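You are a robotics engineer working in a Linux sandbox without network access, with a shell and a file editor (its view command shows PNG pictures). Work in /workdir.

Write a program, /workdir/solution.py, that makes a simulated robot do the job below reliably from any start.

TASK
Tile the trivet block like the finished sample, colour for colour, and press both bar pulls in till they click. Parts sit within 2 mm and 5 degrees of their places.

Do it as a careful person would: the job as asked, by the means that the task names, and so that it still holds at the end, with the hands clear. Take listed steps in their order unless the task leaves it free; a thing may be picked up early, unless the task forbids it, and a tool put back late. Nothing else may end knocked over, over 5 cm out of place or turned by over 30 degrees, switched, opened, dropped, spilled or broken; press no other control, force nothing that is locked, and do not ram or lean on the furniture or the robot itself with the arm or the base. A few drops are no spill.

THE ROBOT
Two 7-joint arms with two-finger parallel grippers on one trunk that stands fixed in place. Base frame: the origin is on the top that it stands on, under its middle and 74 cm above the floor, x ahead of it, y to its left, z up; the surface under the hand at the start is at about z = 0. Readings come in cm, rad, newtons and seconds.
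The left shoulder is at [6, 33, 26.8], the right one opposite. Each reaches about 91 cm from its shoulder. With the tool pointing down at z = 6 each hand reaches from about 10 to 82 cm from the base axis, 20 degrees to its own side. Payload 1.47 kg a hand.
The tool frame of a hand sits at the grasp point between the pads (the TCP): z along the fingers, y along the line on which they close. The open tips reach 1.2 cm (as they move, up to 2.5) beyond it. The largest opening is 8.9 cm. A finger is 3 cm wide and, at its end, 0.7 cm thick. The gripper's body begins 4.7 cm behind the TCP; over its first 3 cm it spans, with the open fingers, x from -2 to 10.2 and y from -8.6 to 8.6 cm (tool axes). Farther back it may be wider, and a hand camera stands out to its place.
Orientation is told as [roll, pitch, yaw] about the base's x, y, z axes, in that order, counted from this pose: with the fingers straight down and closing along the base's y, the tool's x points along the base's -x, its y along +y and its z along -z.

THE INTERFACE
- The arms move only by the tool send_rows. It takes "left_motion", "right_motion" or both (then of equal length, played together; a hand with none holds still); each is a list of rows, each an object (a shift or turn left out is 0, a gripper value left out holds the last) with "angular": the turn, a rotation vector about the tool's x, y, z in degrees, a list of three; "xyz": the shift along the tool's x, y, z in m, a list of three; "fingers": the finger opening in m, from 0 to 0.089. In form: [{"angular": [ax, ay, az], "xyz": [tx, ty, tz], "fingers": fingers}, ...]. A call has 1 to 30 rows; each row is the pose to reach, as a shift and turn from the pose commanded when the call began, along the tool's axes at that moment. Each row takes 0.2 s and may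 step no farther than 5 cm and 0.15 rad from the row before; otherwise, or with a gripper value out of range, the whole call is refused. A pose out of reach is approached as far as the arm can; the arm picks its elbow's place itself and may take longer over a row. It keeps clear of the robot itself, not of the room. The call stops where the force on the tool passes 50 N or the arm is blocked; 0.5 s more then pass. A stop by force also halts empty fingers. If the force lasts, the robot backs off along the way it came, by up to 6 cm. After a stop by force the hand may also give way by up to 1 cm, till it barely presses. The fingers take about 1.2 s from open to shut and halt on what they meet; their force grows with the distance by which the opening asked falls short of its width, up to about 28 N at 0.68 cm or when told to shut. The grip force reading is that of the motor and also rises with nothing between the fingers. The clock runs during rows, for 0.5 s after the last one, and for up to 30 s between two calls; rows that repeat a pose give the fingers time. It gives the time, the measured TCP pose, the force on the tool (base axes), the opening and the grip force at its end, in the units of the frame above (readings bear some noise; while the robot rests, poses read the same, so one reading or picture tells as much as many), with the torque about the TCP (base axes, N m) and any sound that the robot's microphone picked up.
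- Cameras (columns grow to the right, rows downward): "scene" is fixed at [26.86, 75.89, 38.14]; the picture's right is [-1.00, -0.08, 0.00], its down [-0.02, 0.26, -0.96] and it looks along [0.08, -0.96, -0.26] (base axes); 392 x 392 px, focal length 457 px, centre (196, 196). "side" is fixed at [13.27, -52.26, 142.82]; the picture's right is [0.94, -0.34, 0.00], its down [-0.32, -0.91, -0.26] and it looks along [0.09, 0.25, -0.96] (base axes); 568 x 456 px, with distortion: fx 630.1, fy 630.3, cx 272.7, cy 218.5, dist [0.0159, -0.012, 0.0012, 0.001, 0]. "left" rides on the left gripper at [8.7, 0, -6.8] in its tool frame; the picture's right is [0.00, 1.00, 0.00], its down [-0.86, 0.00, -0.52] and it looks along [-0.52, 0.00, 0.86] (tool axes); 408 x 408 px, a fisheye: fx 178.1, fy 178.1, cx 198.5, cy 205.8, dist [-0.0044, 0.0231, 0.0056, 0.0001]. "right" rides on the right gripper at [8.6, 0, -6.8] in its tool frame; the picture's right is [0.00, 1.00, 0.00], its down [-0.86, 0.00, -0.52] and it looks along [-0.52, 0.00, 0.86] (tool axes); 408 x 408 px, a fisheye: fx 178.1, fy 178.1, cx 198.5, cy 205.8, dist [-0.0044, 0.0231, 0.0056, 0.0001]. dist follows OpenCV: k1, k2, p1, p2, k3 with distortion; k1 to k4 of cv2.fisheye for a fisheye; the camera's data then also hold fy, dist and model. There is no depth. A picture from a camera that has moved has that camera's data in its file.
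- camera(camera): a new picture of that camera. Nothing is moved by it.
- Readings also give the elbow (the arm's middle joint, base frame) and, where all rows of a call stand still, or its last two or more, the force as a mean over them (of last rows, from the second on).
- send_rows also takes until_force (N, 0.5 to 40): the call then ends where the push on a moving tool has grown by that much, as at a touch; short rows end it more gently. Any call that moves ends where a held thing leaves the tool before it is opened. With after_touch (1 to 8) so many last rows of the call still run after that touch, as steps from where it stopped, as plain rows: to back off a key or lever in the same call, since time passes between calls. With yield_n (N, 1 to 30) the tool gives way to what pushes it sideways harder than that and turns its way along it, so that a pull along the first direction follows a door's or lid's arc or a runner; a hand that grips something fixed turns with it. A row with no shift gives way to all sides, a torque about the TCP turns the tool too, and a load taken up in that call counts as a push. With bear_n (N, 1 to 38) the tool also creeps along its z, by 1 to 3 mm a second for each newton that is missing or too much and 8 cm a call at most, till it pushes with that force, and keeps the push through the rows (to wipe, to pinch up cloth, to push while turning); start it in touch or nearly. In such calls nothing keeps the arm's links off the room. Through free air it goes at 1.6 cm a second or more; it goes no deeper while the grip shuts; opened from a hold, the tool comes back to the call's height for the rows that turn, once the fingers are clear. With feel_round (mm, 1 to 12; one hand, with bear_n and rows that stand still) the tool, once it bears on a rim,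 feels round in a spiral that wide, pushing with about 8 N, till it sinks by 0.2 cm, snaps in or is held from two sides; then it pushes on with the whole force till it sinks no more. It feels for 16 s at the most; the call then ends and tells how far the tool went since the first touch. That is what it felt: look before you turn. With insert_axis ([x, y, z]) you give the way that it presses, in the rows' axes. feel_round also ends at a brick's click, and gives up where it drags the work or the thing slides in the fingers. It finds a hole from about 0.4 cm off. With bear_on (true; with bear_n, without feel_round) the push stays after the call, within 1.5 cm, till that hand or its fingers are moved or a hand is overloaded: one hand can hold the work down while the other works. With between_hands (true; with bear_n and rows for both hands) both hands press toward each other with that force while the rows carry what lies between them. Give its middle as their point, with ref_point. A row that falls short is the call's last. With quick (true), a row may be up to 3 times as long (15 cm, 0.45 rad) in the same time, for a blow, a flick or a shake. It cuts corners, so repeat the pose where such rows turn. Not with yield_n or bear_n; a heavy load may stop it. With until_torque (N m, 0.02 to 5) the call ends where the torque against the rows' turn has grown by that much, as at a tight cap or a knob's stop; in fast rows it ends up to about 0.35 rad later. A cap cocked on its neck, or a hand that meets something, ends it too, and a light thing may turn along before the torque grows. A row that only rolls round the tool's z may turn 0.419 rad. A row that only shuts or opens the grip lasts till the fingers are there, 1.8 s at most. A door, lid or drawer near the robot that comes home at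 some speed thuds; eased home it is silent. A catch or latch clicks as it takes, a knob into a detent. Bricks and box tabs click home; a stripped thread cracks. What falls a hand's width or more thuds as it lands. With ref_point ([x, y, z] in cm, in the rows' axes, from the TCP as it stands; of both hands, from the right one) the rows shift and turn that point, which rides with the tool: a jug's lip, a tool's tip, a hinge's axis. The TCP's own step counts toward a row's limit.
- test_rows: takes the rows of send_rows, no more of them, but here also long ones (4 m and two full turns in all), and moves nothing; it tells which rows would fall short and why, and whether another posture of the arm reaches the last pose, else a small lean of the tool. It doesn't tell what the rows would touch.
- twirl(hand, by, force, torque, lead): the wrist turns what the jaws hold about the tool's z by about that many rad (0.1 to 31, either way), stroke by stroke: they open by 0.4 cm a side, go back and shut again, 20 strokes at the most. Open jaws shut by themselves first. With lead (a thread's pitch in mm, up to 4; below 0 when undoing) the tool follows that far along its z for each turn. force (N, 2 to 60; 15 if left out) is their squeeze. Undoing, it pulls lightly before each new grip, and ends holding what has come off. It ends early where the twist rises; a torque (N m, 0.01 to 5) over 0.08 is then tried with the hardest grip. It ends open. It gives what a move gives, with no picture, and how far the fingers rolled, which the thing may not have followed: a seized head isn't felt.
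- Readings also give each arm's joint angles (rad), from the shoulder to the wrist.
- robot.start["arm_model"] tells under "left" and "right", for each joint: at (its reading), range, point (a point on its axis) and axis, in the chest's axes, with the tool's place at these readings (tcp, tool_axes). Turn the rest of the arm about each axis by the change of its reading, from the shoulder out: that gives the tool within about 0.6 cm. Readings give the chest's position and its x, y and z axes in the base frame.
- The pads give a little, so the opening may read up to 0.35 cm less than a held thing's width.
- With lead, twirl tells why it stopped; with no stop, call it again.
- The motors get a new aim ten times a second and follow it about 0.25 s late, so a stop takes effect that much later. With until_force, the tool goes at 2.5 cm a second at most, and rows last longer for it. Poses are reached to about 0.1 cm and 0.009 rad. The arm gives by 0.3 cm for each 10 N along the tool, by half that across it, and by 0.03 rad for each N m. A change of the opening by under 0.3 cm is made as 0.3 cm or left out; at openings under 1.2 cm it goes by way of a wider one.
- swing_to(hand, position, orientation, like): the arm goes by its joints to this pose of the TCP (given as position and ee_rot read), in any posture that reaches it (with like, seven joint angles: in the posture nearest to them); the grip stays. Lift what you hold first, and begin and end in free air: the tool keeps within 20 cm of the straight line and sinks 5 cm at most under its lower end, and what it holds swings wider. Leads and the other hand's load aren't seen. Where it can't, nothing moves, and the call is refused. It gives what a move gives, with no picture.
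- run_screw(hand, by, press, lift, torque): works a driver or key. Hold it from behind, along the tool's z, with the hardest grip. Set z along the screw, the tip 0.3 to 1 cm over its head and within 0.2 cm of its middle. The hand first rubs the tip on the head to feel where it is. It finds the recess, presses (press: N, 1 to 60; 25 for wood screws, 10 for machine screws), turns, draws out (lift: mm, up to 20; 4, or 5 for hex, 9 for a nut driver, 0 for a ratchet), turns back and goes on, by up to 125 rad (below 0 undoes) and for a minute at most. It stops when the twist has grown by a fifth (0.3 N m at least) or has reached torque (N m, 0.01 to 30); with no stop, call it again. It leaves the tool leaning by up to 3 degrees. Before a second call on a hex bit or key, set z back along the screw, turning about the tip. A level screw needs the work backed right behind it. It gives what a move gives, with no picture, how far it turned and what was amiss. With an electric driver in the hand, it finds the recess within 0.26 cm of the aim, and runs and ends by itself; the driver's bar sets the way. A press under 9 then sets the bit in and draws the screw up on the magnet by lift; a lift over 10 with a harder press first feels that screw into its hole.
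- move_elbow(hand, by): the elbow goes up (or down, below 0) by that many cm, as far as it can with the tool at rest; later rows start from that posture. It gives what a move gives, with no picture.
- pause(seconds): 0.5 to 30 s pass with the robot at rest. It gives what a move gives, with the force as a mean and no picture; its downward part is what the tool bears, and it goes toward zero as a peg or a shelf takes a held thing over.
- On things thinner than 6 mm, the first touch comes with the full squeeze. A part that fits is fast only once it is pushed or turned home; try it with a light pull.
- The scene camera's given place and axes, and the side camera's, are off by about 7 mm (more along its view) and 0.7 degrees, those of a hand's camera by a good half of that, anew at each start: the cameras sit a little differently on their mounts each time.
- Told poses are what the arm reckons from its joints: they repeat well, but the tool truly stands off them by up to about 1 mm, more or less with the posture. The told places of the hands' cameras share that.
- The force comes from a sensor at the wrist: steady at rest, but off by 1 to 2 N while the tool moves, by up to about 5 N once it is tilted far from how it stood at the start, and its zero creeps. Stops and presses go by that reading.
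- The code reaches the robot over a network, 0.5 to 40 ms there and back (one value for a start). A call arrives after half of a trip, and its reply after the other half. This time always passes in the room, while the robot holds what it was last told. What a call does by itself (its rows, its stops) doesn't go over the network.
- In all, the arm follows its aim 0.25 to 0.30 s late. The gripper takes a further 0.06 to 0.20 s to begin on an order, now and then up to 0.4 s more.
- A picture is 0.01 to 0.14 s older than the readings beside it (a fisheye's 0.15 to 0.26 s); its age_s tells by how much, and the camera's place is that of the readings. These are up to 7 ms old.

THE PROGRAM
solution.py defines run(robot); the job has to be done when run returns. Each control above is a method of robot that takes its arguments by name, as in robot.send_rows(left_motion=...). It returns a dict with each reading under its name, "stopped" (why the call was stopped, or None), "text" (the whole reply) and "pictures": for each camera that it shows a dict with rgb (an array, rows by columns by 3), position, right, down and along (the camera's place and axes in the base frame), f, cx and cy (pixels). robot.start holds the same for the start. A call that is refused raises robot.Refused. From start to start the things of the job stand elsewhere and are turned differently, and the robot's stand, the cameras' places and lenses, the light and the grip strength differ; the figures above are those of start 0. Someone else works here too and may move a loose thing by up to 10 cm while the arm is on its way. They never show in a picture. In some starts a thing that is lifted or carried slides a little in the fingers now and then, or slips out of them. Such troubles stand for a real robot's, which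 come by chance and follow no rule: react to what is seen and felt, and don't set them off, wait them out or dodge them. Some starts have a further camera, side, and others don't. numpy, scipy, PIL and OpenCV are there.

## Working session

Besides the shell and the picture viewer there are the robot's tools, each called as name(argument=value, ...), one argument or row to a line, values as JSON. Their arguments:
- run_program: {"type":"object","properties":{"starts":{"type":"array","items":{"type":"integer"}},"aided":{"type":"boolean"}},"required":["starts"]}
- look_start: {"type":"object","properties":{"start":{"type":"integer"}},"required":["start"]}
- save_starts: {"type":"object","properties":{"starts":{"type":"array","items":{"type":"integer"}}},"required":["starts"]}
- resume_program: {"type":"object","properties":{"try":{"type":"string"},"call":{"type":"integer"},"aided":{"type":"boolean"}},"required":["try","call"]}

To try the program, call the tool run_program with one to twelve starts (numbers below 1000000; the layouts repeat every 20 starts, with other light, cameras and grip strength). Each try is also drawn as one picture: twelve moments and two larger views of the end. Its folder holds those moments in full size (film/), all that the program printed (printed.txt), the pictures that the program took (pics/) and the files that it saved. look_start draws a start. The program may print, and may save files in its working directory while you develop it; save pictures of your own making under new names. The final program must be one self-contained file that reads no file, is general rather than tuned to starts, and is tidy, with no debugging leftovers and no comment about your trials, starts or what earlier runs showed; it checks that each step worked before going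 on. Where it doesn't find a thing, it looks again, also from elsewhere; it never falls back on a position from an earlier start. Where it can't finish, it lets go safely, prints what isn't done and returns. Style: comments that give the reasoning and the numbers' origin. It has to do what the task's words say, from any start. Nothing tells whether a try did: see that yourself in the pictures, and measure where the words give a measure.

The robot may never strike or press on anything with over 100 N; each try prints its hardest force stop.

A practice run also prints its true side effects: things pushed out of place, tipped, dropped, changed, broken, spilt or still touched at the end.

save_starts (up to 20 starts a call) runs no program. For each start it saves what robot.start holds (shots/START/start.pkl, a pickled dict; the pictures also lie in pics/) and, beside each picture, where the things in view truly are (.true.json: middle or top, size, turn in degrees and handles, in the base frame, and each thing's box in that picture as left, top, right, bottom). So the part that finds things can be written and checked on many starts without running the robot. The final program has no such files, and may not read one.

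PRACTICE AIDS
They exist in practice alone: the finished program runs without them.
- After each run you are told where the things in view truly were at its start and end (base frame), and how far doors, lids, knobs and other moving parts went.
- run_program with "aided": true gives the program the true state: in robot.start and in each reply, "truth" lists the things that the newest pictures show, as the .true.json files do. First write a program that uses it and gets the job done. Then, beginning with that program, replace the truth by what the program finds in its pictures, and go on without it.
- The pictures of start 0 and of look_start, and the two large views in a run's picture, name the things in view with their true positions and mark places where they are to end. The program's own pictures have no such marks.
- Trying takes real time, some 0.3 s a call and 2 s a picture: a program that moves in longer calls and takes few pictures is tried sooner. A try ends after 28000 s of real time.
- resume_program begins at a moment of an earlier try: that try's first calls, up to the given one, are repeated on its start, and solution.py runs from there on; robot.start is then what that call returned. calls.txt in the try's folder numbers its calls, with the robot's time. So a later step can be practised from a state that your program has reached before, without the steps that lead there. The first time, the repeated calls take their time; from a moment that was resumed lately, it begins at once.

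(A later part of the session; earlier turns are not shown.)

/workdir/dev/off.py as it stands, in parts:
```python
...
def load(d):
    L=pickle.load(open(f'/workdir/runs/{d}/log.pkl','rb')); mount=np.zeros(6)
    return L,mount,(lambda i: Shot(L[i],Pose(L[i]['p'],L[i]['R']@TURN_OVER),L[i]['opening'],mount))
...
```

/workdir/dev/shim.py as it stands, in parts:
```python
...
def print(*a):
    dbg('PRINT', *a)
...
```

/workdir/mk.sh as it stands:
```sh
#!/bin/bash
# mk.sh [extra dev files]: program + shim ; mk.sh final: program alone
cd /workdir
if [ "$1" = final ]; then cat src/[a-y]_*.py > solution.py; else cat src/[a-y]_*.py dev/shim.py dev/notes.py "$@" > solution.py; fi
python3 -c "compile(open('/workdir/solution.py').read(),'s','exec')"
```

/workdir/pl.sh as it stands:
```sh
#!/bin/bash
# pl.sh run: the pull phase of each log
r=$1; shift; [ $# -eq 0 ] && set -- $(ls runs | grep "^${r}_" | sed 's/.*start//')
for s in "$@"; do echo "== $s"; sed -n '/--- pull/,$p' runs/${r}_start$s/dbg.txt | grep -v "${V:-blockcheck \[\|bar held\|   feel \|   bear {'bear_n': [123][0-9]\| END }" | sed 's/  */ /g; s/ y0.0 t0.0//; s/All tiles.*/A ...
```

```bash
cd /workdir && W=150 ./pl.sh 024 143 144
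```

```text
== 143
 558.3 --- pull -1 call 342
 570.0 INJECT drop at [-8.79 13.45 9.54] 1 19
 570.0 insert raised Slipped('injected')
 570.0 PRINT a pull: injected
 588.6 bar touch ([27.25 -8.05 9.67] y0.7 t0.1) 1.18
 590.8 bear {'bear_n': 8} ([27.23 -7.95 9.59] y0.6 t0.2) [-0.4, 0.2, 4.0]
 595.7 FEEL ['t: 595.7', "right joints allow a turn about the tool's z of: [5.411, -1.571]", 'the right tool went since the first touch: [-0.27, -0.35
 595.7 STOPPED stopped in row 8 (right hand): it sank and bears again, or is held from two sides; the commanded pose is now the measured one
 595.7 bear {'bear_n': 8, 'feel_round': 4} ([26.95 -8.32 9.03] y-0.2 t0.8) [-0.3, 0.3, -0.1]
 598.0 inserted ([-0.03 0. -1.55])
 615.4 PULL AT 81 0.80 [-11.41 -0.13 0.68] [-1. -0. 0.04]
 626.1 GRIP True ([ 2.35 -4.8 -2.17] y-90.0 t92.1) [-90. -0.03 -92.13] 1.32 ([-13.82 4.66 0.32] y0.1 t0.0) 81
 638.3 bar touch ([ 33.71 -53.14 3.7 ] y165.0 t2.1) -4.79
 639.2 bar touch ([ 33.71 -53.14 3.7 ] y165.0 t2.1) -4.79
 641.5 LAID ([ 33.83 -53.13 6.7 ] y165.0 t2.1) [-194.99 -2.12 -0.11]
 646.0 NOT IN RACK 82
 654.7 PULL AT 86 0.74 [27.09 5.08 -2.37] [0.26 0.97 0.05]
 654.7 MEND ([ 40.54 -43.51 17.84] y-89.3 t0.2) [-0.49, -53.49, 47.4] [ 1. -0.9 -1.2 2.4 -0.8 1.3 -1.2]
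 660.3 MENDED ([ 43.07 -16.8 25.85] y-0.1 t0.3) [8.69, -41.41, 55.21] [ 1.4 -0.4 -0.9 2.2 -0.3 1.2 -2.5]
 669.7 GRIP True ([ 0.05 0. -2.05] y0.0 t90.0) [ 0. 0. 90.] 1.20 ([27.09 5.08 -2.87] y-14.9 t0.0) 86
 681.7 bar touch ([ 29.54 -35.91 8.31] y-179.2 t90.0) 1.32
 684.0 STOOD ([17.98 2.03 4.46] y-89.8 t90.0) [-179.16 -0.11 -90.01] call 409
 706.2 GRIP True ([ 0.04 0. -1.44] y-0.0 t0.0) [0. 0. 0.] 1.16 ([13.18 2.03 3.45] y-89.6 t0.0) 87
 720.4 bar touch ([27.17 -8.01 8.65] y0.8 t0.3) 0.16
 722.7 inserted ([ 0. 0. -1.44] y-0.0 t0.0)
 737.0 HEARD ['heard: snap'] 'snap'
 761.4 --- pull 1 call 460
 777.1 INJECT drop at [13.01 -0. 7.09] 16 19
 777.1 insert raised Slipped('injected')
 777.1 PRINT a pull: injected
 780.9 NOT IN RACK 102
 788.9 PULL AT 106 0.65 [12.9 -0.07 3.58] [-0.02 -0.01 -1. ]
 797.3 PULL AT 110 0.61 [12.89 -0.15 3.52] [-0.02 0. -1. ]
 809.6 GRIP True ([ 0.01 0. -2.01] y0.0 t1.2) [ 0. -0.04 1.16] 1.20 ([12.89 -0.15 3.07] y89.7 t0.0) 110
 822.6 bar touch ([ 32.04 -46.91 6.37] y-149.7 t34.8) -2.12
 824.9 LAID ([ 31.18 -45.39 8.85] y-149.7 t34.9) [-149.71 -0.29 34.89]
 829.0 NOT IN RACK 111
 837.0 PULL AT 115 0.75 [25.59 4.04 -2.48] [0.86 0.5 0.09]
 837.0 MEND ([ 40.58 -43.36 17.89] y-89.4 t0.4) [-0.28, -43.3, 54.01] [ 0.7 -0.5 -0.9 2.5 -0.5 1. -1.5]
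 841.7 MENDED ([ 43.07 -16.85 25.8 ] y0.1 t0.1) [8.68, -41.7, 55.22] [ 1.4 -0.4 -0.9 2.2 -0.3 1.2 -2.5]
 854.2 GRIP True ([ 0.03 0. -1.96] y0.0 t90.0) [ 0. 0. 90.] 1.20 ([25.59 4.04 -2.87] y-60.1 t0.0) 115
 863.4 bar touch ([ 29.57 -35.75 8.31] y-179.2 t89.9) 1.32
 865.7 STOOD ([17.84 2. 4.48] y-89.9 t89.9) [-179.22 -0.11 -89.9 ] call 520
 887.0 GRIP True ([-0.01 0. -1.41] y-0.0 t0.0) [0. 0. 0.] 1.16 ([13.14 2.08 3.45] y-89.3 t0.0) 116
 895.5 bar touch ([ 27.38 -33.87 8.63] y-179.4 t0.4) 0.14
 897.9 inserted ([-0.03 0. -1.41] y-0.0 t0.0)
 912.2 HEARD ['heard: snap'] 'snap'
 919.3 PRINT ALL DONE
== 144
 445.0 --- pull -1 call 280
 457.6 INJECT drop at [-11.49 4.41 9.58] 9 19
 457.6 insert raised Slipped('injected')
 457.6 PRINT a pull: injected
 460.4 NOT IN RACK 64
 468.2 PULL AT 68 0.78 [-13.76 10.83 -1.54] [ 0.46 -0.89 -0.05]
 481.0 GRIP False ([-2.83 -4.77 -2.46] y-90.3 t87.4) [-90.3 6.47 87.37] 2.55 ([-8.23 10.51 -1.57] y-62.7 t0.0) 68
 484.6 NOT IN RACK 69
 492.6 PULL AT 73 0.78 [-13.74 10.81 -1.57] [ 0.46 -0.89 -0.04]
 503.2 GRIP False ([-2.82 -4.77 -2.35] y89.8 t87.8) [ 89.76 -6. -87.74] 2.55 ([-8.21 10.48 -1.63] y-62.9 t0.0) 73
 506.7 NOT IN RACK 74
 514.8 PULL AT 78 0.78 [-13.73 10.82 -1.54] [ 0.46 -0.89 -0.02]
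 525.1 GRIP False ([-2.81 -4.78 -2.43] y89.9 t88.6) [ 89.86 -5.61 -88.6 ] 2.55 ([-8.19 10.51 -1.59] y-62.8 t0.0) 78
 528.6 NOT IN RACK 79
 536.7 PULL AT 83 0.78 [-13.7 10.81 -1.59] [ 0.45 -0.89 -0.01]
 549.1 GRIP False ([-2.37 -4.76 -2.61] y90.0 t89.7) [ 89.96 -6.93 -89.7 ] 2.55 ([-8.37 10.83 -1.48] y-63.1 t0.0) 83
 552.6 NOT IN RACK 84
 560.7 PULL AT 88 0.78 [-13.77 10.8 -1.48] [ 0.45 -0.89 -0.05]
 574.2 GRIP False ([-2.42 -4.77 -2.47] y89.6 t86.9) [ 89.63 -6.89 -86.91] 2.55 ([-8.42 10.79 -1.48] y-63.1 t0.0) 88
 577.7 NOT IN RACK 89
 585.8 PULL AT 93 0.78 [-13.71 10.81 -1.54] [ 0.45 -0.89 -0.02]
 597.4 GRIP False ([-2.83 -4.77 -2.58] y89.8 t88.6) [ 89.84 -6.52 -88.6 ] 2.55 ([-8.19 10.46 -1.51] y-63.0 t0.0) 93
 601.0 NOT IN RACK 94
 609.0 PULL AT 98 0.78 [-13.73 10.82 -1.55] [ 0.45 -0.89 -0.04]
 621.6 GRIP False ([-2.81 -4.77 -2.5 ] y-90.2 t87.7) [-90.24 6.06 87.69] 2.55 ([-8.2 10.49 -1.6 ] y-62.9 t0.0) 98
 625.2 NOT IN RACK 99
 633.2 PULL AT 103 0.78 [-13.66 10.81 -1.6 ] [ 0.46 -0.89 0.02]
 644.0 GRIP False ([-2.33 -4.77 -2.59] y90.1 t91.2) [-269.87 -6.37 -91.17] 2.55 ([-8.33 10.87 -1.47] y-62.8 t0.0) 103
 647.5 NOT IN RACK 104
 655.6 PULL AT 108 0.78 [-13.73 10.77 -1.47] [ 0.46 -0.88 -0.06]
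 666.0 GRIP False ([-2.41 -4.77 -2.53] y-90.4 t86.8) [-90.38 6.69 86.75] 2.55 ([-8.38 10.83 -1.49] y-62.4 t0.0) 108
 669.6 NOT IN RACK 109
 677.6 PULL AT 113 0.78 [-13.76 10.76 -1.52] [ 0.46 -0.89 -0.06]
 688.7 GRIP False ([-2.86 -4.77 -2.39] y89.6 t86.7) [ 89.61 -6.86 -86.7 ] 2.55 ([-8.23 10.44 -1.55] y-62.6 t0.0) 113
 692.3 NOT IN RACK 114
 700.3 PULL AT 118 0.79 [-13.8 10.74 -1.5 ] [ 0.46 -0.89 -0.06]
 714.1 GRIP False ([-2.89 -4.76 -2.38] y89.5 t86.3) [ 89.54 -7.13 -86.29] 2.55 ([-8.27 10.4 -1.54] y-62.8 t0.0) 118
 717.6 NOT IN RACK 119
 725.7 PULL AT 123 0.78 [-13.83 10.73 -1.5 ] [ 0.46 -0.89 -0.06]
 738.9 GRIP False ([-2.88 -4.77 -2.42] y89.6 t86.5) [ 89.58 -6.81 -86.47] 2.55 ([-8.3 10.4 -1.55] y-62.7 t0.0) 123
 742.4 NOT IN RACK 124
 750.4 PULL AT 128 0.79 [-13.87 10.74 -1.51] [ 0.46 -0.89 -0.06]
 763.3 GRIP False ([-2.87 -4.77 -2.42] y89.6 t86.6) [ 89.6 -6.78 -86.62] 2.55 ([-8.34 10.41 -1.56] y-62.7 t0.0) 128
 763.3 GIVEUP a pull could not be fitted
 765.0 PRINT Not done: the left pull; the right pull
```

```bash
cd /workdir && W=150 ./pl.sh 024 145 151
```

```text
== 145
 488.0 --- pull -1 call 308
 499.5 INJECT drop at [-9.45 11.21 9.53] 3 19
 499.5 insert raised Slipped('injected')
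 499.5 PRINT a pull: injected
 501.1 NOT IN RACK 67
 508.1 PULL AT 71 0.58 [-7.94 12.75 2.17] [-0.1 0.31 -0.94]
 518.2 PULL AT 75 0.60 [-7.98 12.71 2.25] [-0.15 0.48 -0.86]
 527.1 GRIP True ([ 0.01 0. -2.09] y0.0 t30.2) [ 0. 6.22 29.63] 1.19 ([-7.98 12.71 1.8 ] y6.4 t0.0) 75
 537.8 bar touch ([ 32.13 -47.85 5.46] y-155.5 t35.1) -3.03
 540.1 LAID ([ 31.5 -46.21 7.91] y-155.5 t35.1) [-155.5 -2.98 35.01]
 544.5 NOT IN RACK 76
 553.4 PULL AT 80 0.77 [26.7 4.96 -2.27] [0.92 0.39 0.04]
 553.4 MEND ([ 40.48 -44.56 17.8 ] y-89.9 t0.5) [-0.52, -56.49, 43.9] [ 1.1 -1. -1.2 2.4 -0.9 1.4 -1.2]
 558.9 MENDED ([ 36.2 -14.76 34.23] y0.0 t0.3) [3.11, -41.29, 55.2] [ 1. -0.5 -0.4 2.1 -0.2 1.5 -2.4]
 572.1 GRIP True ([ 0.04 0. -2.05] y-0.0 t90.0) [ 0. 0. 90.] 1.19 ([26.7 4.96 -2.87] y-67.3 t0.0) 80
 573.7 STOPPED stopped in row 6 (right hand): the held thing left the tool; the commanded pose is now the measured one
 573.7 stand_up raised Slipped('it slipped out of the fingers')
 573.7 PRINT a pull: it slipped out of the fingers
 579.5 NOT IN RACK 81
 589.3 PULL AT 85 0.77 [25.2 4.55 -2.38] [0.97 0.25 0.07]
 589.3 MEND ([ 40.32 -44.47 17.83] y-89.8 t0.2) [0.5, -38.3, 55.61] [ 0.3 -0.4 -0.6 2.5 -0.3 1. -1.7]
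 594.6 MENDED ([ 36.2 -14.75 34.2 ] y-0.1 t0.2) [2.89, -41.32, 55.2] [ 1. -0.5 -0.4 2.1 -0.2 1.5 -2.4]
 607.7 GRIP True ([ 0.08 0. -2.08] y-0.0 t90.0) [ 0. 0. 90.] 1.19 ([25.2 4.55 -2.87] y-75.4 t0.0) 85
 616.5 bar touch ([ 29.57 -36.92 8.32] y180.0 t89.9) 1.33
 618.8 STOOD ([17.97 2.06 4.46] y-90.1 t89.9) [-180.02 0. -89.9 ] call 381
 628.6 NOT IN RACK 86
 638.5 PULL AT 90 0.79 [17.55 1.49 -0.2 ] [-0.55 0.83 -0.12]
 648.8 GRIP True ([ 2.25 -0. -2.83] y-0.0 t83.0) [ 0. 18.79 82.55] 1.19 ([15.6 0.32 0.12] y30.9 t0.0) 90
 657.9 STOPPED stopped in row 17 (right hand): the held thing left the tool; the commanded pose is now the measured one
 657.9 lay_down raised Slipped('it slipped out of the fingers')
 657.9 PRINT a pull: it slipped out of the fingers
 664.4 NOT IN RACK 91
 673.9 PULL AT 95 0.76 [27.96 5.41 -2.43] [0.87 0.49 0.05]
 673.9 MEND ([ 40.46 -44.55 17.84] y-89.5 t0.4) [1.41, -35.9, 56.08] [ 0.1 -0.3 -0.4 2.5 -0.2 1. -1.8]
 679.1 MENDED ([ 36.16 -14.76 34.26] y0.2 t0.2) [2.91, -41.41, 55.2] [ 1. -0.5 -0.4 2.1 -0.2 1.5 -2.4]
 689.9 GRIP True ([ 0.02 0. -2.07] y-0.0 t90.0) [ 0. 0. 90.] 1.19 ([27.96 5.41 -2.87] y-60.7 t0.0) 95
 699.3 bar touch ([ 29.53 -36.93 8.33] y-179.9 t90.0) 1.34
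 701.4 STOOD ([17.94 2.03 4.46] y-90.2 t90.3) [-180.09 -0.11 -90.3 ] call 419
 721.9 GRIP True ([ 0.07 0. -1.53] y-0.0 t0.0) [0. 0. 0.] 1.15 ([13.16 2.07 3.45] y-89.7 t0.0) 96
 733.3 bar touch ([27.4 -9.05 8.74] y0.1 t0.1) 0.25
 735.7 inserted ([ 0.07 0. -1.53] y-0.0 t0.0)
 752.1 HEARD ['heard: snap'] 'snap'
 779.3 --- pull 1 call 467
 790.4 INJECT drop at [10.16 8.86 9.46] 5 19
 790.4 insert raised Slipped('injected')
 790.4 PRINT a pull: injected
 792.6 NOT IN RACK 111
 800.2 PULL AT 115 0.62 [ 9.67 8.79 -1.92] [ 0.03 0.99 -0.1 ]
 809.1 PULL AT 119 0.62 [ 9.65 8.8 -1.95] [ 0.02 1. -0.09]
 819.1 GRIP True ([-2.41 4.8 -1.79] y90.0 t84.7) [ 89.97 -0.31 -84.71] 1.33 ([14.51 11.07 -2.65] y88.6 t0.0) 119
 831.0 bar touch ([ 27.38 -49.94 4.26] y-105.2 t5.4) -4.23
 833.3 LAID ([ 27.45 -49.61 7.29] y-105.2 t5.4) [-105.2 -5.39 0.11]
 835.7 NOT IN RACK 120
 843.7 PULL AT 124 0.76 [27.13 5. -2.28] [ 0.97 -0.24 0. ]
 843.7 MEND ([ 40.56 -44.61 17.83] y-89.8 t0.1) [0.61, -39.89, 55.29] [ 0.5 -0.4 -0.8 2.5 -0.3 1. -1.6]
 849.1 MENDED ([ 36.26 -14.94 34.24] y-0.1 t0.1) [2.92, -41.41, 55.2] [ 1. -0.5 -0.4 2.1 -0.2 1.5 -2.4]
 863.4 GRIP True ([-0.01 0. -2.05] y0.0 t90.0) [ 0. 0. 90.] 1.19 ([27.13 5. -2.87] y-103.6 t0.0) 124
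 872.0 bar touch ([ 29.44 -36.96 8.31] y-179.9 t90.0) 1.32
 874.3 STOOD ([17.97 2. 4.5 ] y-90.0 t90.0) [-179.91 0. -90.01] call 520
 895.9 GRIP True ([ 0.03 0. -1.51]) [0. 0. 0.] 1.19 ([13.2 1.86 3.45] y-89.9 t0.0) 125
 904.7 bar touch ([ 27.52 -34.91 8.72] y179.8 t0.3) 0.23
 907.1 inserted ([ 0.02 -0. -1.51])
 921.8 HEARD ['heard: snap'] 'snap'
 928.8 PRINT ALL DONE
== 151
 460.9 --- pull -1 call 297
 474.1 INJECT drop at [-12.91 -0.01 9.6 ] 13 19
 474.1 insert raised Slipped('injected')
 474.1 PRINT a pull: injected
 477.6 NOT IN RACK 64
 485.2 PULL AT 68 0.78 [-18.83 5.08 -2.39] [-0.99 0.15 0.03]
 493.8 PULL AT 72 0.78 [-18.86 5.08 -2.38] [-0.98 0.15 0.08]
 504.6 GRIP True ([ 0.07 -0. -2.03] y0.0 t94.6) [ 0. -0.2 94.64] 1.20 ([-18.86 5.08 -2.83] y81.2 t0.0) 72
 517.5 bar touch ([ 32.15 -47.82 3.56] y-150.0 t4.8) -4.98
 519.7 LAID ([ 32.29 -48.01 6.61] y-150.0 t4.8) [-150. 0. -4.81]
 523.1 NOT IN RACK 73
 531.8 PULL AT 77 0.75 [26.98 4.85 -2.37] [0.87 0.49 0.06]
 531.8 MEND ([ 40.03 -43.47 18. ] y-90.1 t0.1) [-0.2, -39.61, 55.11] [ 0.4 -0.4 -0.7 2.5 -0.3 1. -1.6]
 537.5 MENDED ([ 35.75 -15.96 31.97] y0.1 t0.2) [2.59, -42.79, 54.71] [ 1. -0.5 -0.4 2.2 -0.2 1.4 -2.4]
 550.7 GRIP True ([-0.04 0. -1.97] y-0.0 t90.0) [ 0. 0. 90.] 1.20 ([26.98 4.85 -2.87] y-60.4 t0.0) 77
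 562.8 bar touch ([ 29.02 -35.6 8.33] y-180.0 t90.0) 1.29
 565.0 STOOD ([17.88 1.87 4.4 ] y-89.8 t90.0) [-179.97 0. -90.01] call 354
 587.0 GRIP True ([ 0.03 0. -1.49]) [0. 0. 0.] 1.15 ([13.08 1.93 3.45] y-89.8 t0.0) 78
 598.3 bar touch ([27.21 -7.82 8.74] y-0.2 t0.3) 0.20
 600.6 inserted ([-0.05 -0. -1.49])
 617.0 HEARD ['heard: snap'] 'snap'
 642.3 --- pull 1 call 404
 655.3 INJECT drop at [11.21 5.57 9.6 ] 8 19
 655.3 insert raised Slipped('injected')
 655.3 PRINT a pull: injected
 658.0 NOT IN RACK 93
 665.8 PULL AT 97 0.74 [7.28 7.59 1.24] [ 0.79 0.41 -0.46]
 674.3 GRIP True ([-2.16 0. -2.95] y180.0 t62.8) [-180. 23.11 -60.23] 1.20 ([8.69 5.9 1.73] y-50.1 t0.0) 97
 678.5 MEND ([ 29.75 -45.7 15.61] y-138.2 t31.1) [-19.3, -44.19, 15.79] [ 0.2 -2. -1.2 3.2 -1.4 1.6 -0.5]
 683.6 MENDED ([ 35.81 -15.87 31.97] y-0.1 t0.3) [2.69, -42.89, 54.73] [ 1. -0.5 -0.4 2.2 -0.2 1.4 -2.4]
 691.0 lay_down raised Setback('the arm does not reach there')
 691.0 PRINT a pull: the arm does not reach there
 693.2 MEND ([ 29.37 -48.15 16.17] y-134.9 t35.2) [-20.99, -38.6, 15.5] [ 0. -2. -1.3 3.2 -1.5 1.4 -0.7]
 699.2 MENDED ([ 35.77 -15.98 31.97] y-0.0 t0.3) [2.61, -43.03, 54.6] [ 1. -0.5 -0.4 2.2 -0.2 1.4 -2.4]
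 707.5 lay_down raised Setback('the arm does not reach there')
 707.5 PRINT a pull: the arm does not reach there
 709.7 MEND ([ 29.37 -48.14 16.19] y-134.7 t35.2) [-21.0, -38.5, 15.59] [ 0. -2. -1.3 3.2 -1.5 1.4 -0.7]
 714.8 MENDED ([ 35.78 -15.91 31.99] y-0.1 t0.3) [2.6, -42.89, 54.71] [ 1. -0.5 -0.4 2.2 -0.2 1.4 -2.4]
 722.2 lay_down raised Setback('the arm does not reach there')
 722.2 PRINT a pull: the arm does not reach there
 724.4 MEND ([ 29.39 -48.2 16.12] y-134.9 t35.3) [-21.1, -38.4, 15.8] [ 0. -2. -1.3 3.2 -1.5 1.4 -0.7]
 729.5 MENDED ([ 35.77 -15.87 31.99] y-0.1 t0.4) [2.59, -43.0, 54.7] [ 1. -0.5 -0.4 2.2 -0.2 1.4 -2.4]
 736.8 lay_down raised Setback('the arm does not reach there')
 736.8 PRINT a pull: the arm does not reach there
 739.1 MEND ([ 29.39 -48.16 16.15] y-134.6 t35.2) [-20.98, -38.6, 15.58] [ 0. -2. -1.3 3.2 -1.5 1.4 -0.7]
 745.0 MENDED ([ 35.69 -15.94 31.97] y0.0 t0.1) [2.6, -42.93, 54.69] [ 1. -0.5 -0.4 2.2 -0.2 1.4 -2.4]
 752.3 lay_down raised Setback('the arm does not reach there')
 752.3 PRINT a pull: the arm does not reach there
 755.4 MEND ([ 29.41 -48.11 16.11] y-134.8 t35.5) [-21.01, -38.3, 15.5] [ 0. -2. -1.3 3.2 -1.5 1.4 -0.7]
 760.5 MENDED ([ 35.76 -15.92 32. ] y0.1 t0.3) [2.73, -43.0, 54.6] [ 1. -0.5 -0.4 2.2 -0.2 1.4 -2.4]
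 767.9 lay_down raised Setback('the arm does not reach there')
 767.9 PRINT a pull: the arm does not reach there
 770.1 MEND ([ 29.41 -48.16 16.16] y-134.9 t35.1) [-21.01, -38.81, 15.72] [ 0. -2. -1.3 3.2 -1.5 1.4 -0.7]
 776.1 MENDED ([ 35.7 -15.96 31.93] y-0.2 t0.2) [2.59, -43.0, 54.61] [ 1. -0.5 -0.4 2.2 -0.2 1.4 -2.4]
 784.3 lay_down raised Setback('the arm does not reach there')
 784.3 PRINT a pull: the arm does not reach there
 786.5 MEND ([ 29.48 -48.16 16.12] y-134.8 t35.6) [-20.89, -38.39, 15.39] [ 0. -2. -1.3 3.2 -1.5 1.4 -0.7]
 791.6 MENDED ([ 35.79 -15.86 32.03] y-0.3 t0.3) [2.68, -42.91, 54.7] [ 1. -0.5 -0.4 2.2 -0.2 1.4 -2.4]
 799.0 lay_down raised Setback('the arm does not reach there')
 799.0 PRINT a pull: the arm does not reach there
 801.1 MEND ([ 29.41 -48.22 16.04] y-134.8 t35.3) [-21.11, -38.31, 15.6] [ 0. -2. -1.3 3.2 -1.5 1.4 -0.7]
 806.6 MENDED ([ 35.82 -15.87 32.01] y0.2 t0.2) [2.7, -42.9, 54.69] [ 1. -0.5 -0.4 2.2 -0.2 1.4 -2.4]
 813.9 lay_down raised Setback('the arm does not reach there')
 813.9 PRINT a pull: the arm does not reach there
 816.1 MEND ([ 29.36 -48.01 16.19] y-134.0 t35.3) [-21.01, -38.4, 15.58] [ 0. -2. -1.3 3.2 -1.4 1.4 -0.7]
 821.2 MENDED ([ 35.78 -15.88 32. ] y0.0 t0.1) [2.7, -42.79, 54.69] [ 1. -0.5 -0.4 2.2 -0.2 1.4 -2.4]
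 828.5 lay_down raised Setback('the arm does not reach there')
 828.5 PRINT a pull: the arm does not reach there
 830.7 MEND ([ 29.38 -48.18 16.08] y-134.7 t35.3) [-21.12, -38.29, 15.6] [ 0. -2. -1.3 3.2 -1.5 1.4 -0.7]
 835.8 MENDED ([ 35.81 -15.84 31.99] y0.3 t0.3) [2.71, -42.9, 54.69] [ 1. -0.5 -0.4 2.2 -0.2 1.4 -2.4]
 843.2 lay_down raised Setback('the arm does not reach there')
 843.2 PRINT a pull: the arm does not reach there
 845.3 MEND ([ 29.3 -48.08 16.2 ] y-134.4 t35.2) [-20.99, -38.48, 15.4] [ 0. -2. -1.3 3.2 -1.4 1.4 -0.7]
 850.6 MENDED ([ 35.76 -15.89 31.99] y-0.1 t0.2) [2.69, -42.9, 54.69] [ 1. -0.5 -0.4 2.2 -0.2 1.4 -2.4]
 858.0 lay_down raised Setback('the arm does not reach there')
 858.0 PRINT a pull: the arm does not reach there
 860.1 MEND ([ 29.43 -48.12 16.14] y-134.9 t35.2) [-21.1, -38.58, 15.79] [ 0. -2. -1.3 3.2 -1.5 1.4 -0.7]
 865.2 MENDED ([ 35.8 -15.83 32.04] y-0.1 t0.2) [2.71, -42.79, 54.71] [ 1. -0.5 -0.4 2.2 -0.2 1.4 -2.4]
 872.6 lay_down raised Setback('the arm does not reach there')
 872.6 PRINT a pull: the arm does not reach there
 872.6 GIVEUP a pull could not be fitted
 879.8 bar touch ([ 33.05 -29.43 8.11] y-140.3 t0.2) -0.43
 882.6 PRINT Not done: the right pull
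```

```bash
cd /workdir && cat > dev/v1.py <<'EOF'
import pickle, sys, numpy as np, cv2
run, start, *idx = sys.argv[1:]
L = pickle.load(open(f'/workdir/runs/{run}_start{start}/log.pkl', 'rb'))
ims = [cv2.resize(np.asarray(L[int(i)]['rgb'])[20:330], None, fx=1.6, fy=1.6, interpolation=cv2.INTER_CUBIC) for i in idx]
while len(ims) % 2: ims.append(ims[0] * 0)
im = np.vstack([np.hstack(ims[k:k + 2]) for k in range(0, len(ims), 2)])
cv2.imwrite('/workdir/v/v1.png', im[..., ::-1])
EOF
python3 dev/v1.py 024 144 64 65 66 67; grep -n '^30[0-9] \|^31[0-2] ' runs/024_start144/calls.txt | head -20
```

```text
300:300 478.5 s send_rows
301:301 479.8 s send_rows
302:302 481.0 s send_rows
303:303 484.6 s send_rows
304:304 484.6 s camera
305:305 486.9 s send_rows
306:306 486.9 s camera
307:307 488.7 s send_rows
308:308 488.8 s camera
309:309 490.8 s send_rows
310:310 490.8 s camera
311:311 492.6 s send_rows
312:312 492.6 s camera
```

View /workdir/v/v1.png

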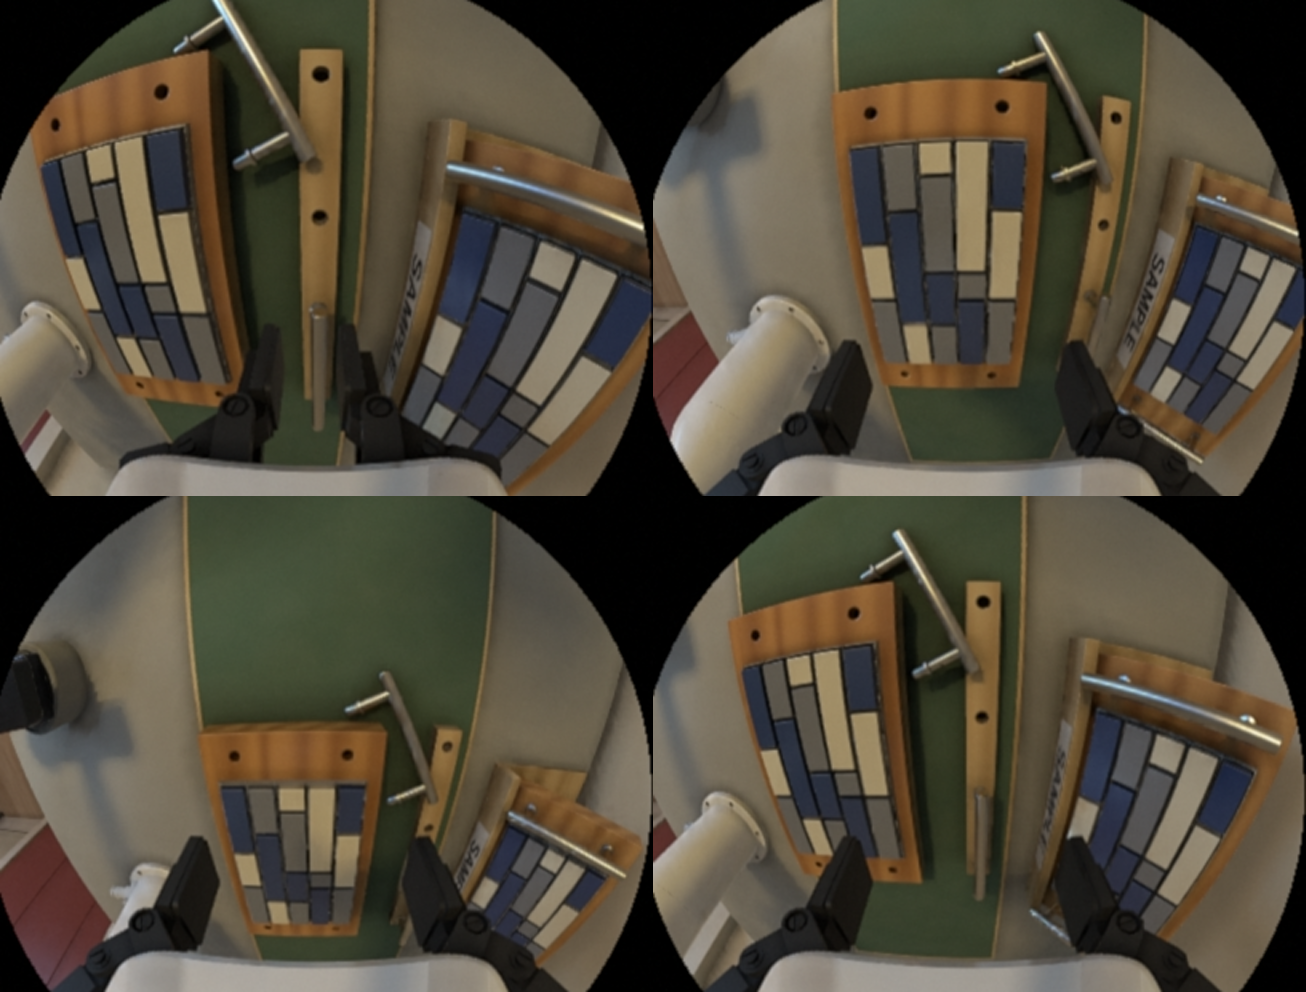

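```bash
cd /workdir && cat > dev/e12.py <<'EOF'
def experiment(robot):
    _bi.print('opening', robot.start['right_opening'], robot.start['right_grip_force'], robot.start['right_force'], robot.start['right_position'])
EOF
./mk.sh dev/e12.py
```

```text
(no output)
```

resume_program(
  try="024_start144",
  call=301,
  aided=true,
)

```text
start 144: the program ran to its end; ended at 480 s after 0 calls; force stops 0; side effects: tv pull0 is still touched; picture: runs/025_start144/film.png
truly, at the start (base frame, cm): trivet block middle [27.5, -22.0, 2.6], turned -90.0 degrees; long tile middle [24.5, -46.0, 1.4], turned -89.0 degrees; square tile middle [24.5, -55.4, 1.4], turned -90.0 degrees; long tile middle [24.5, 2.0, 1.4], turned -92.0 degrees; square tile middle [24.5, 11.4, 1.4], turned -90.0 degrees; medium tile middle [30.0, -44.7, 1.4], turned -92.0 degrees; short tile middle [30.0, -54.1, 1.4], turned -91.0 degrees; medium tile middle [30.0, 0.7, 1.4], turned -88.0 degrees; short tile middle [30.0, 10.1, 1.4], turned -90.0 degrees; medium tile middle [35.5, -44.7, 1.4], turned -88.0 degrees; short tile middle [35.5, -54.1, 1.4], turned -92.0 degrees; medium tile middle [35.5, 0.7, 1.4], turned -89.0 degrees; short tile middle [35.5, 10.1, 1.4], turned -91.0 degrees; medium tile middle [41.0, -44.7, 1.4], turned -88.0 degrees; short tile middle [41.0, -54.1, 1.4], turned -91.0 degrees; medium tile middle [41.0, 0.7, 1.4], turned -92.0 degrees
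truly, at the end (base frame, cm): trivet block middle [27.5, -22.0, 2.6], turned -90.0 degrees; long tile middle [24.9, -22.0, 4.4], turned -91.0 degrees; square tile middle [27.5, -12.9, 4.4], turned -90.0 degrees; long tile middle [30.1, -16.8, 4.4], turned -91.0 degrees; square tile middle [30.1, -23.3, 4.4], turned -90.0 degrees; medium tile middle [22.3, -15.5, 4.4], turned -90.0 degrees; short tile middle [27.5, -29.8, 4.4], turned -90.0 degrees; medium tile middle [27.5, -18.1, 4.4], turned -90.0 degrees; short tile middle [22.3, -22.0, 4.4], turned -90.0 degrees; medium tile middle [30.1, -28.5, 4.4], turned -90.0 degrees; short tile middle [24.9, -29.8, 4.4], turned -89.0 degrees; medium tile middle [32.7, -20.7, 4.4], turned -90.0 degrees; short tile middle [32.7, -14.2, 4.4], turned -90.0 degrees; medium tile middle [22.3, -28.5, 4.4], turned -90.0 degrees; short tile middle [27.5, -24.6, 4.4], turned -90.0 degrees; medium tile middle [32.8, -28.5, 4.4], turned -90.0 degrees
opening 1.37 27.9 [-0.4, 0.0, -0.5] [38.07, -13.79, 4.8]
```

```bash
cd /workdir && for d in runs/014_* runs/019_* runs/017_*; do echo -n "$(basename $d): "; grep 'sight False\|did not shut\|did not get down' $d/dbg.txt | awk '{printf "%s ", $1}'; echo -n " | first tile at "; grep -m1 -- '--- the' $d/dbg.txt | awk '{print $1}'; done; echo; cat runs/014_*/dbg.txt runs/019_*/dbg.txt runs/024_*/dbg.txt | grep -A1 'inserted' | grep feel | awk '{printf "%s ", $3}'; echo; cat runs/014_*/dbg.txt runs/019_*/dbg.txt | grep -B1 'inserted' | grep -v inserted | grep -v '^--' | cut -c1-120 | sed 's/  */ /g' | awk '{print $2,$3,$NF}' | sort | uniq -c | head -40
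```

```text
014_start100:  | first tile at 51.0
014_start101:  | first tile at 50.0
014_start103:  | first tile at 54.2
014_start104:  | first tile at 55.7
014_start105: 111.5 111.5  | first tile at 54.8
014_start107:  | first tile at 55.2
014_start108:  | first tile at 56.7
014_start111: 249.3 249.3  | first tile at 53.9
014_start112:  | first tile at 56.1
014_start113: 83.6 83.6  | first tile at 49.0
014_start115:  | first tile at 54.1
014_start116:  | first tile at 53.9
019_start134:  | first tile at 55.0
019_start140: 112.7 112.7  | first tile at 54.0
019_start141:  | first tile at 51.9
019_start142: 68.2 68.2  | first tile at 54.0
019_start143:  | first tile at 49.9
019_start144:  | first tile at 51.4
019_start145:  | first tile at 54.9
019_start146:  | first tile at 54.9
019_start148: 67.7 67.7  | first tile at 54.4
019_start149: 342.6 342.6  | first tile at 49.5
019_start150:  | first tile at 48.1
019_start151:  | first tile at 53.5
017_start120:  | first tile at 50.4
017_start122:  | first tile at 52.3
017_start126: 207.1 207.1  | first tile at 49.9
017_start129:  | first tile at 53.4
017_start130:  | first tile at 51.0
017_start134: 68.3 68.3  | first tile at 54.7
017_start137: 63.7 63.7 503.7  | first tile at 50.4
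017_start138:  | first tile at 53.4
017_start139:  | first tile at 50.5
017_start147:  | first tile at 50.6

0.17 0.17 0.18 0.15 0.22 0.22 0.20 0.22 0.17 0.19 0.18 0.19 0.17 0.20 0.19 0.18 0.18 0.20 0.19 0.17 0.21 0.24 0.19 0.20 0.22 0.23 0.20 0.20 0.19 0.19 0.19 0.19 0.21 0.21 0.21 0.21 0.20 0.21 0.22 0.18 0.19 0.19 0.18 0.18 0.21 0.18 0.17 -inf 0.17 0.17 0.21 0.19 0.18 
      2 bar touch 0.16
      2 bar touch 0.17
      1 bar touch 0.18
      3 bar touch 0.19
      5 bar touch 0.20
      4 bar touch 0.21
      1 bar touch 0.22
      2 bar touch 0.23
      2 bar touch 0.24
      2 bar touch 0.25
      3 bar touch 0.26
      1 bar touch 0.29
      1 bar touch 0.41
      1 bar touch 0.65
      1 bear {'bear_n': -0.8]
      1 bear {'bear_n': 0.2]
      1 bear {'bear_n': 0.6]
      1 bear {'bear_n': 0.9]
      1 bear {'bear_n': 10.0]
      1 bear {'bear_n': 4.3]
      1 bear {'bear_n': 5.4]
      1 bear {'bear_n': 5.6]
      1 bear {'bear_n': 6.1]
      2 bear {'bear_n': 6.5]
      1 bear {'bear_n': 6.6]
      2 bear {'bear_n': 6.9]
      1 bear {'bear_n': 7.2]
      1 bear {'bear_n': 7.4]
      1 bear {'bear_n': 8.9]
```

```bash
cd /workdir && cat > dev/o25.py <<'EOF'
import pickle, numpy as np, glob
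np.set_printoptions(precision=1, suppress=True)
for d in ['014_start105','014_start111','014_start113','019_start140','019_start142','019_start148','019_start149','017_start126','017_start134','017_start137']:
    L = pickle.load(open(f'/workdir/runs/{d}/log.pkl','rb'))
    seen = []
    prev = None
    for i, p in enumerate(L):
        T = p['reply']['truth']
        if not T: continue
        for t in T:
            if 'tile' not in t['name']: continue
            c = np.array(t['centre'])
            if c[2] < 1.6 and all(np.linalg.norm(c - s) > 0.7 for s in seen):
                seen.append(c)
                if p['t'] > 56: print(d, 'new place', t['name'], c, t['yaw'], 't', p['t'], 'prev t', prev['t'], 'hand', prev['p'], '->', p['p'], p['tag'])
        prev = p
EOF
python3 dev/o25.py | head -40; grep -B3 -A6 '^ 503.7' runs/017_start137/dbg.txt | cut -c1-160
```

```text
014_start105 new place short tile [ 39.8 -56.9   1.4] -94.0 t 113.2 prev t 107.8 hand [ 40.7 -62.8   9.6] -> [ 41.  -57.6  13.9] lay/search/search
014_start105 new place medium tile [ 29.1 -42.1   1.4] -90.0 t 177.6 prev t 169.5 hand [ 29.6 -53.4   9.5] -> [ 27.8 -41.7  13.9] lay/search/search
014_start111 new place medium tile [36.8  8.7  1.4] -89.0 t 251.0 prev t 243.2 hand [35.3 -6.8  9.5] -> [35.1 -1.8 13.9] lay/search/search
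014_start113 new place medium tile [28.   3.1  1.4] -88.0 t 85.3 prev t 80.1 hand [30.4 -8.   9.6] -> [30.  -2.9 13.9] lay/search/search
019_start140 new place short tile [ 39.1 -59.2   1.4] -89.0 t 114.5 prev t 107.1 hand [ 40.8 -62.7   9.5] -> [ 40.9 -57.8  13.9] lay/search/search
019_start142 new place square tile [ 27.8 -58.6   1.4] -100.0 t 70.0 prev t 61.3 hand [ 23.4 -62.1   9.5] -> [ 23.9 -57.1  13.8] lay/search/search
019_start148 new place square tile [ 28.9 -58.5   1.4] -86.0 t 69.5 prev t 61.8 hand [ 24.6 -62.4   9.6] -> [ 24.4 -57.4  13.8] lay/search/search
019_start149 new place short tile [ 41.7 -59.7   1.4] -93.0 t 344.4 prev t 336.7 hand [ 35.4 -62.7   9.5] -> [ 35.6 -57.9  13.9] lay/search/search
017_start126 new place medium tile [ 41.9 -53.9   1.4] -88.0 t 208.8 prev t 201.2 hand [ 41.2 -53.5   9.5] -> [ 40.9 -48.4  13.8] lay/search/search
017_start134 new place square tile [ 20.8 -51.8   1.4] -88.0 t 70.1 prev t 62.1 hand [ 24.4 -64.1   9.3] -> [ 24.4 -59.   13.9] lay/search/search
017_start137 new place square tile [ 29.5 -60.5   1.4] -90.0 t 65.4 prev t 57.7 hand [ 24.5 -64.1   9.5] -> [ 24.4 -59.1  13.9] lay/search/search
017_start137 new place medium tile [39.  -0.5  1.4] -87.0 t 359.1 prev t 350.1 hand [40.7 -7.9  9.6] -> [35.3 -6.2 13.9] lay/search/search
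017_start137 new place long tile [30.   9.2  1.4] -89.0 t 503.7 prev t 475.8 hand [ 23.5 -22.4  13.9] -> [30.   1.6  9.6] lay/sight
 492.6    pick False ([ 0.87  0.   -1.13] y0.0 t0.0) 3.80 2.21 err [ 0.07  0.24 -0.07] dyaw -0.4 tilt 30
 492.6    SET ASIDE
 499.7    let_go ([30.05 11.17  5.32] y-89.8 t0.1) over block 1.42 [0.1, -0.2, -0.1]
 503.7    sight False 62 ([30.06 10.3   1.9 ] y-89.8 t0.1) err [0.06 1.1  0.  ] dyaw -0.8 tilt 0
 508.3    SEARCH 65 ([-31.09   2.44  -2.  ] y0.5 t0.0)  err [ 0.03 -0.03  0.  ] dyaw -0.6 tilt 0
 521.4    pick True ([ 0.01  0.   -2.12] y0.0 t0.0) 3.80 2.21 err [ 0.09 -0.06 -0.  ] dyaw -0.3 tilt 0
 524.7    STOPPED stopped in row 13 (right hand): the held thing left the tool; the commanded pose is now the measured one
 524.7 PRINT the tile of row 4, units 1 to 4: it slipped out of the fingers
 529.3    SEARCH 68 ([-14.37   0.94   1.02] y22.5 t5.9)  err [ 0.    0.05 -0.08] dyaw -0.6 tilt 6
 547.4    pick False ([-0.97  0.   -1.77] y0.0 t0.0) 3.80 2.21 err [ 0.04  0.06 -0.08] dyaw 0.1 tilt 6
```

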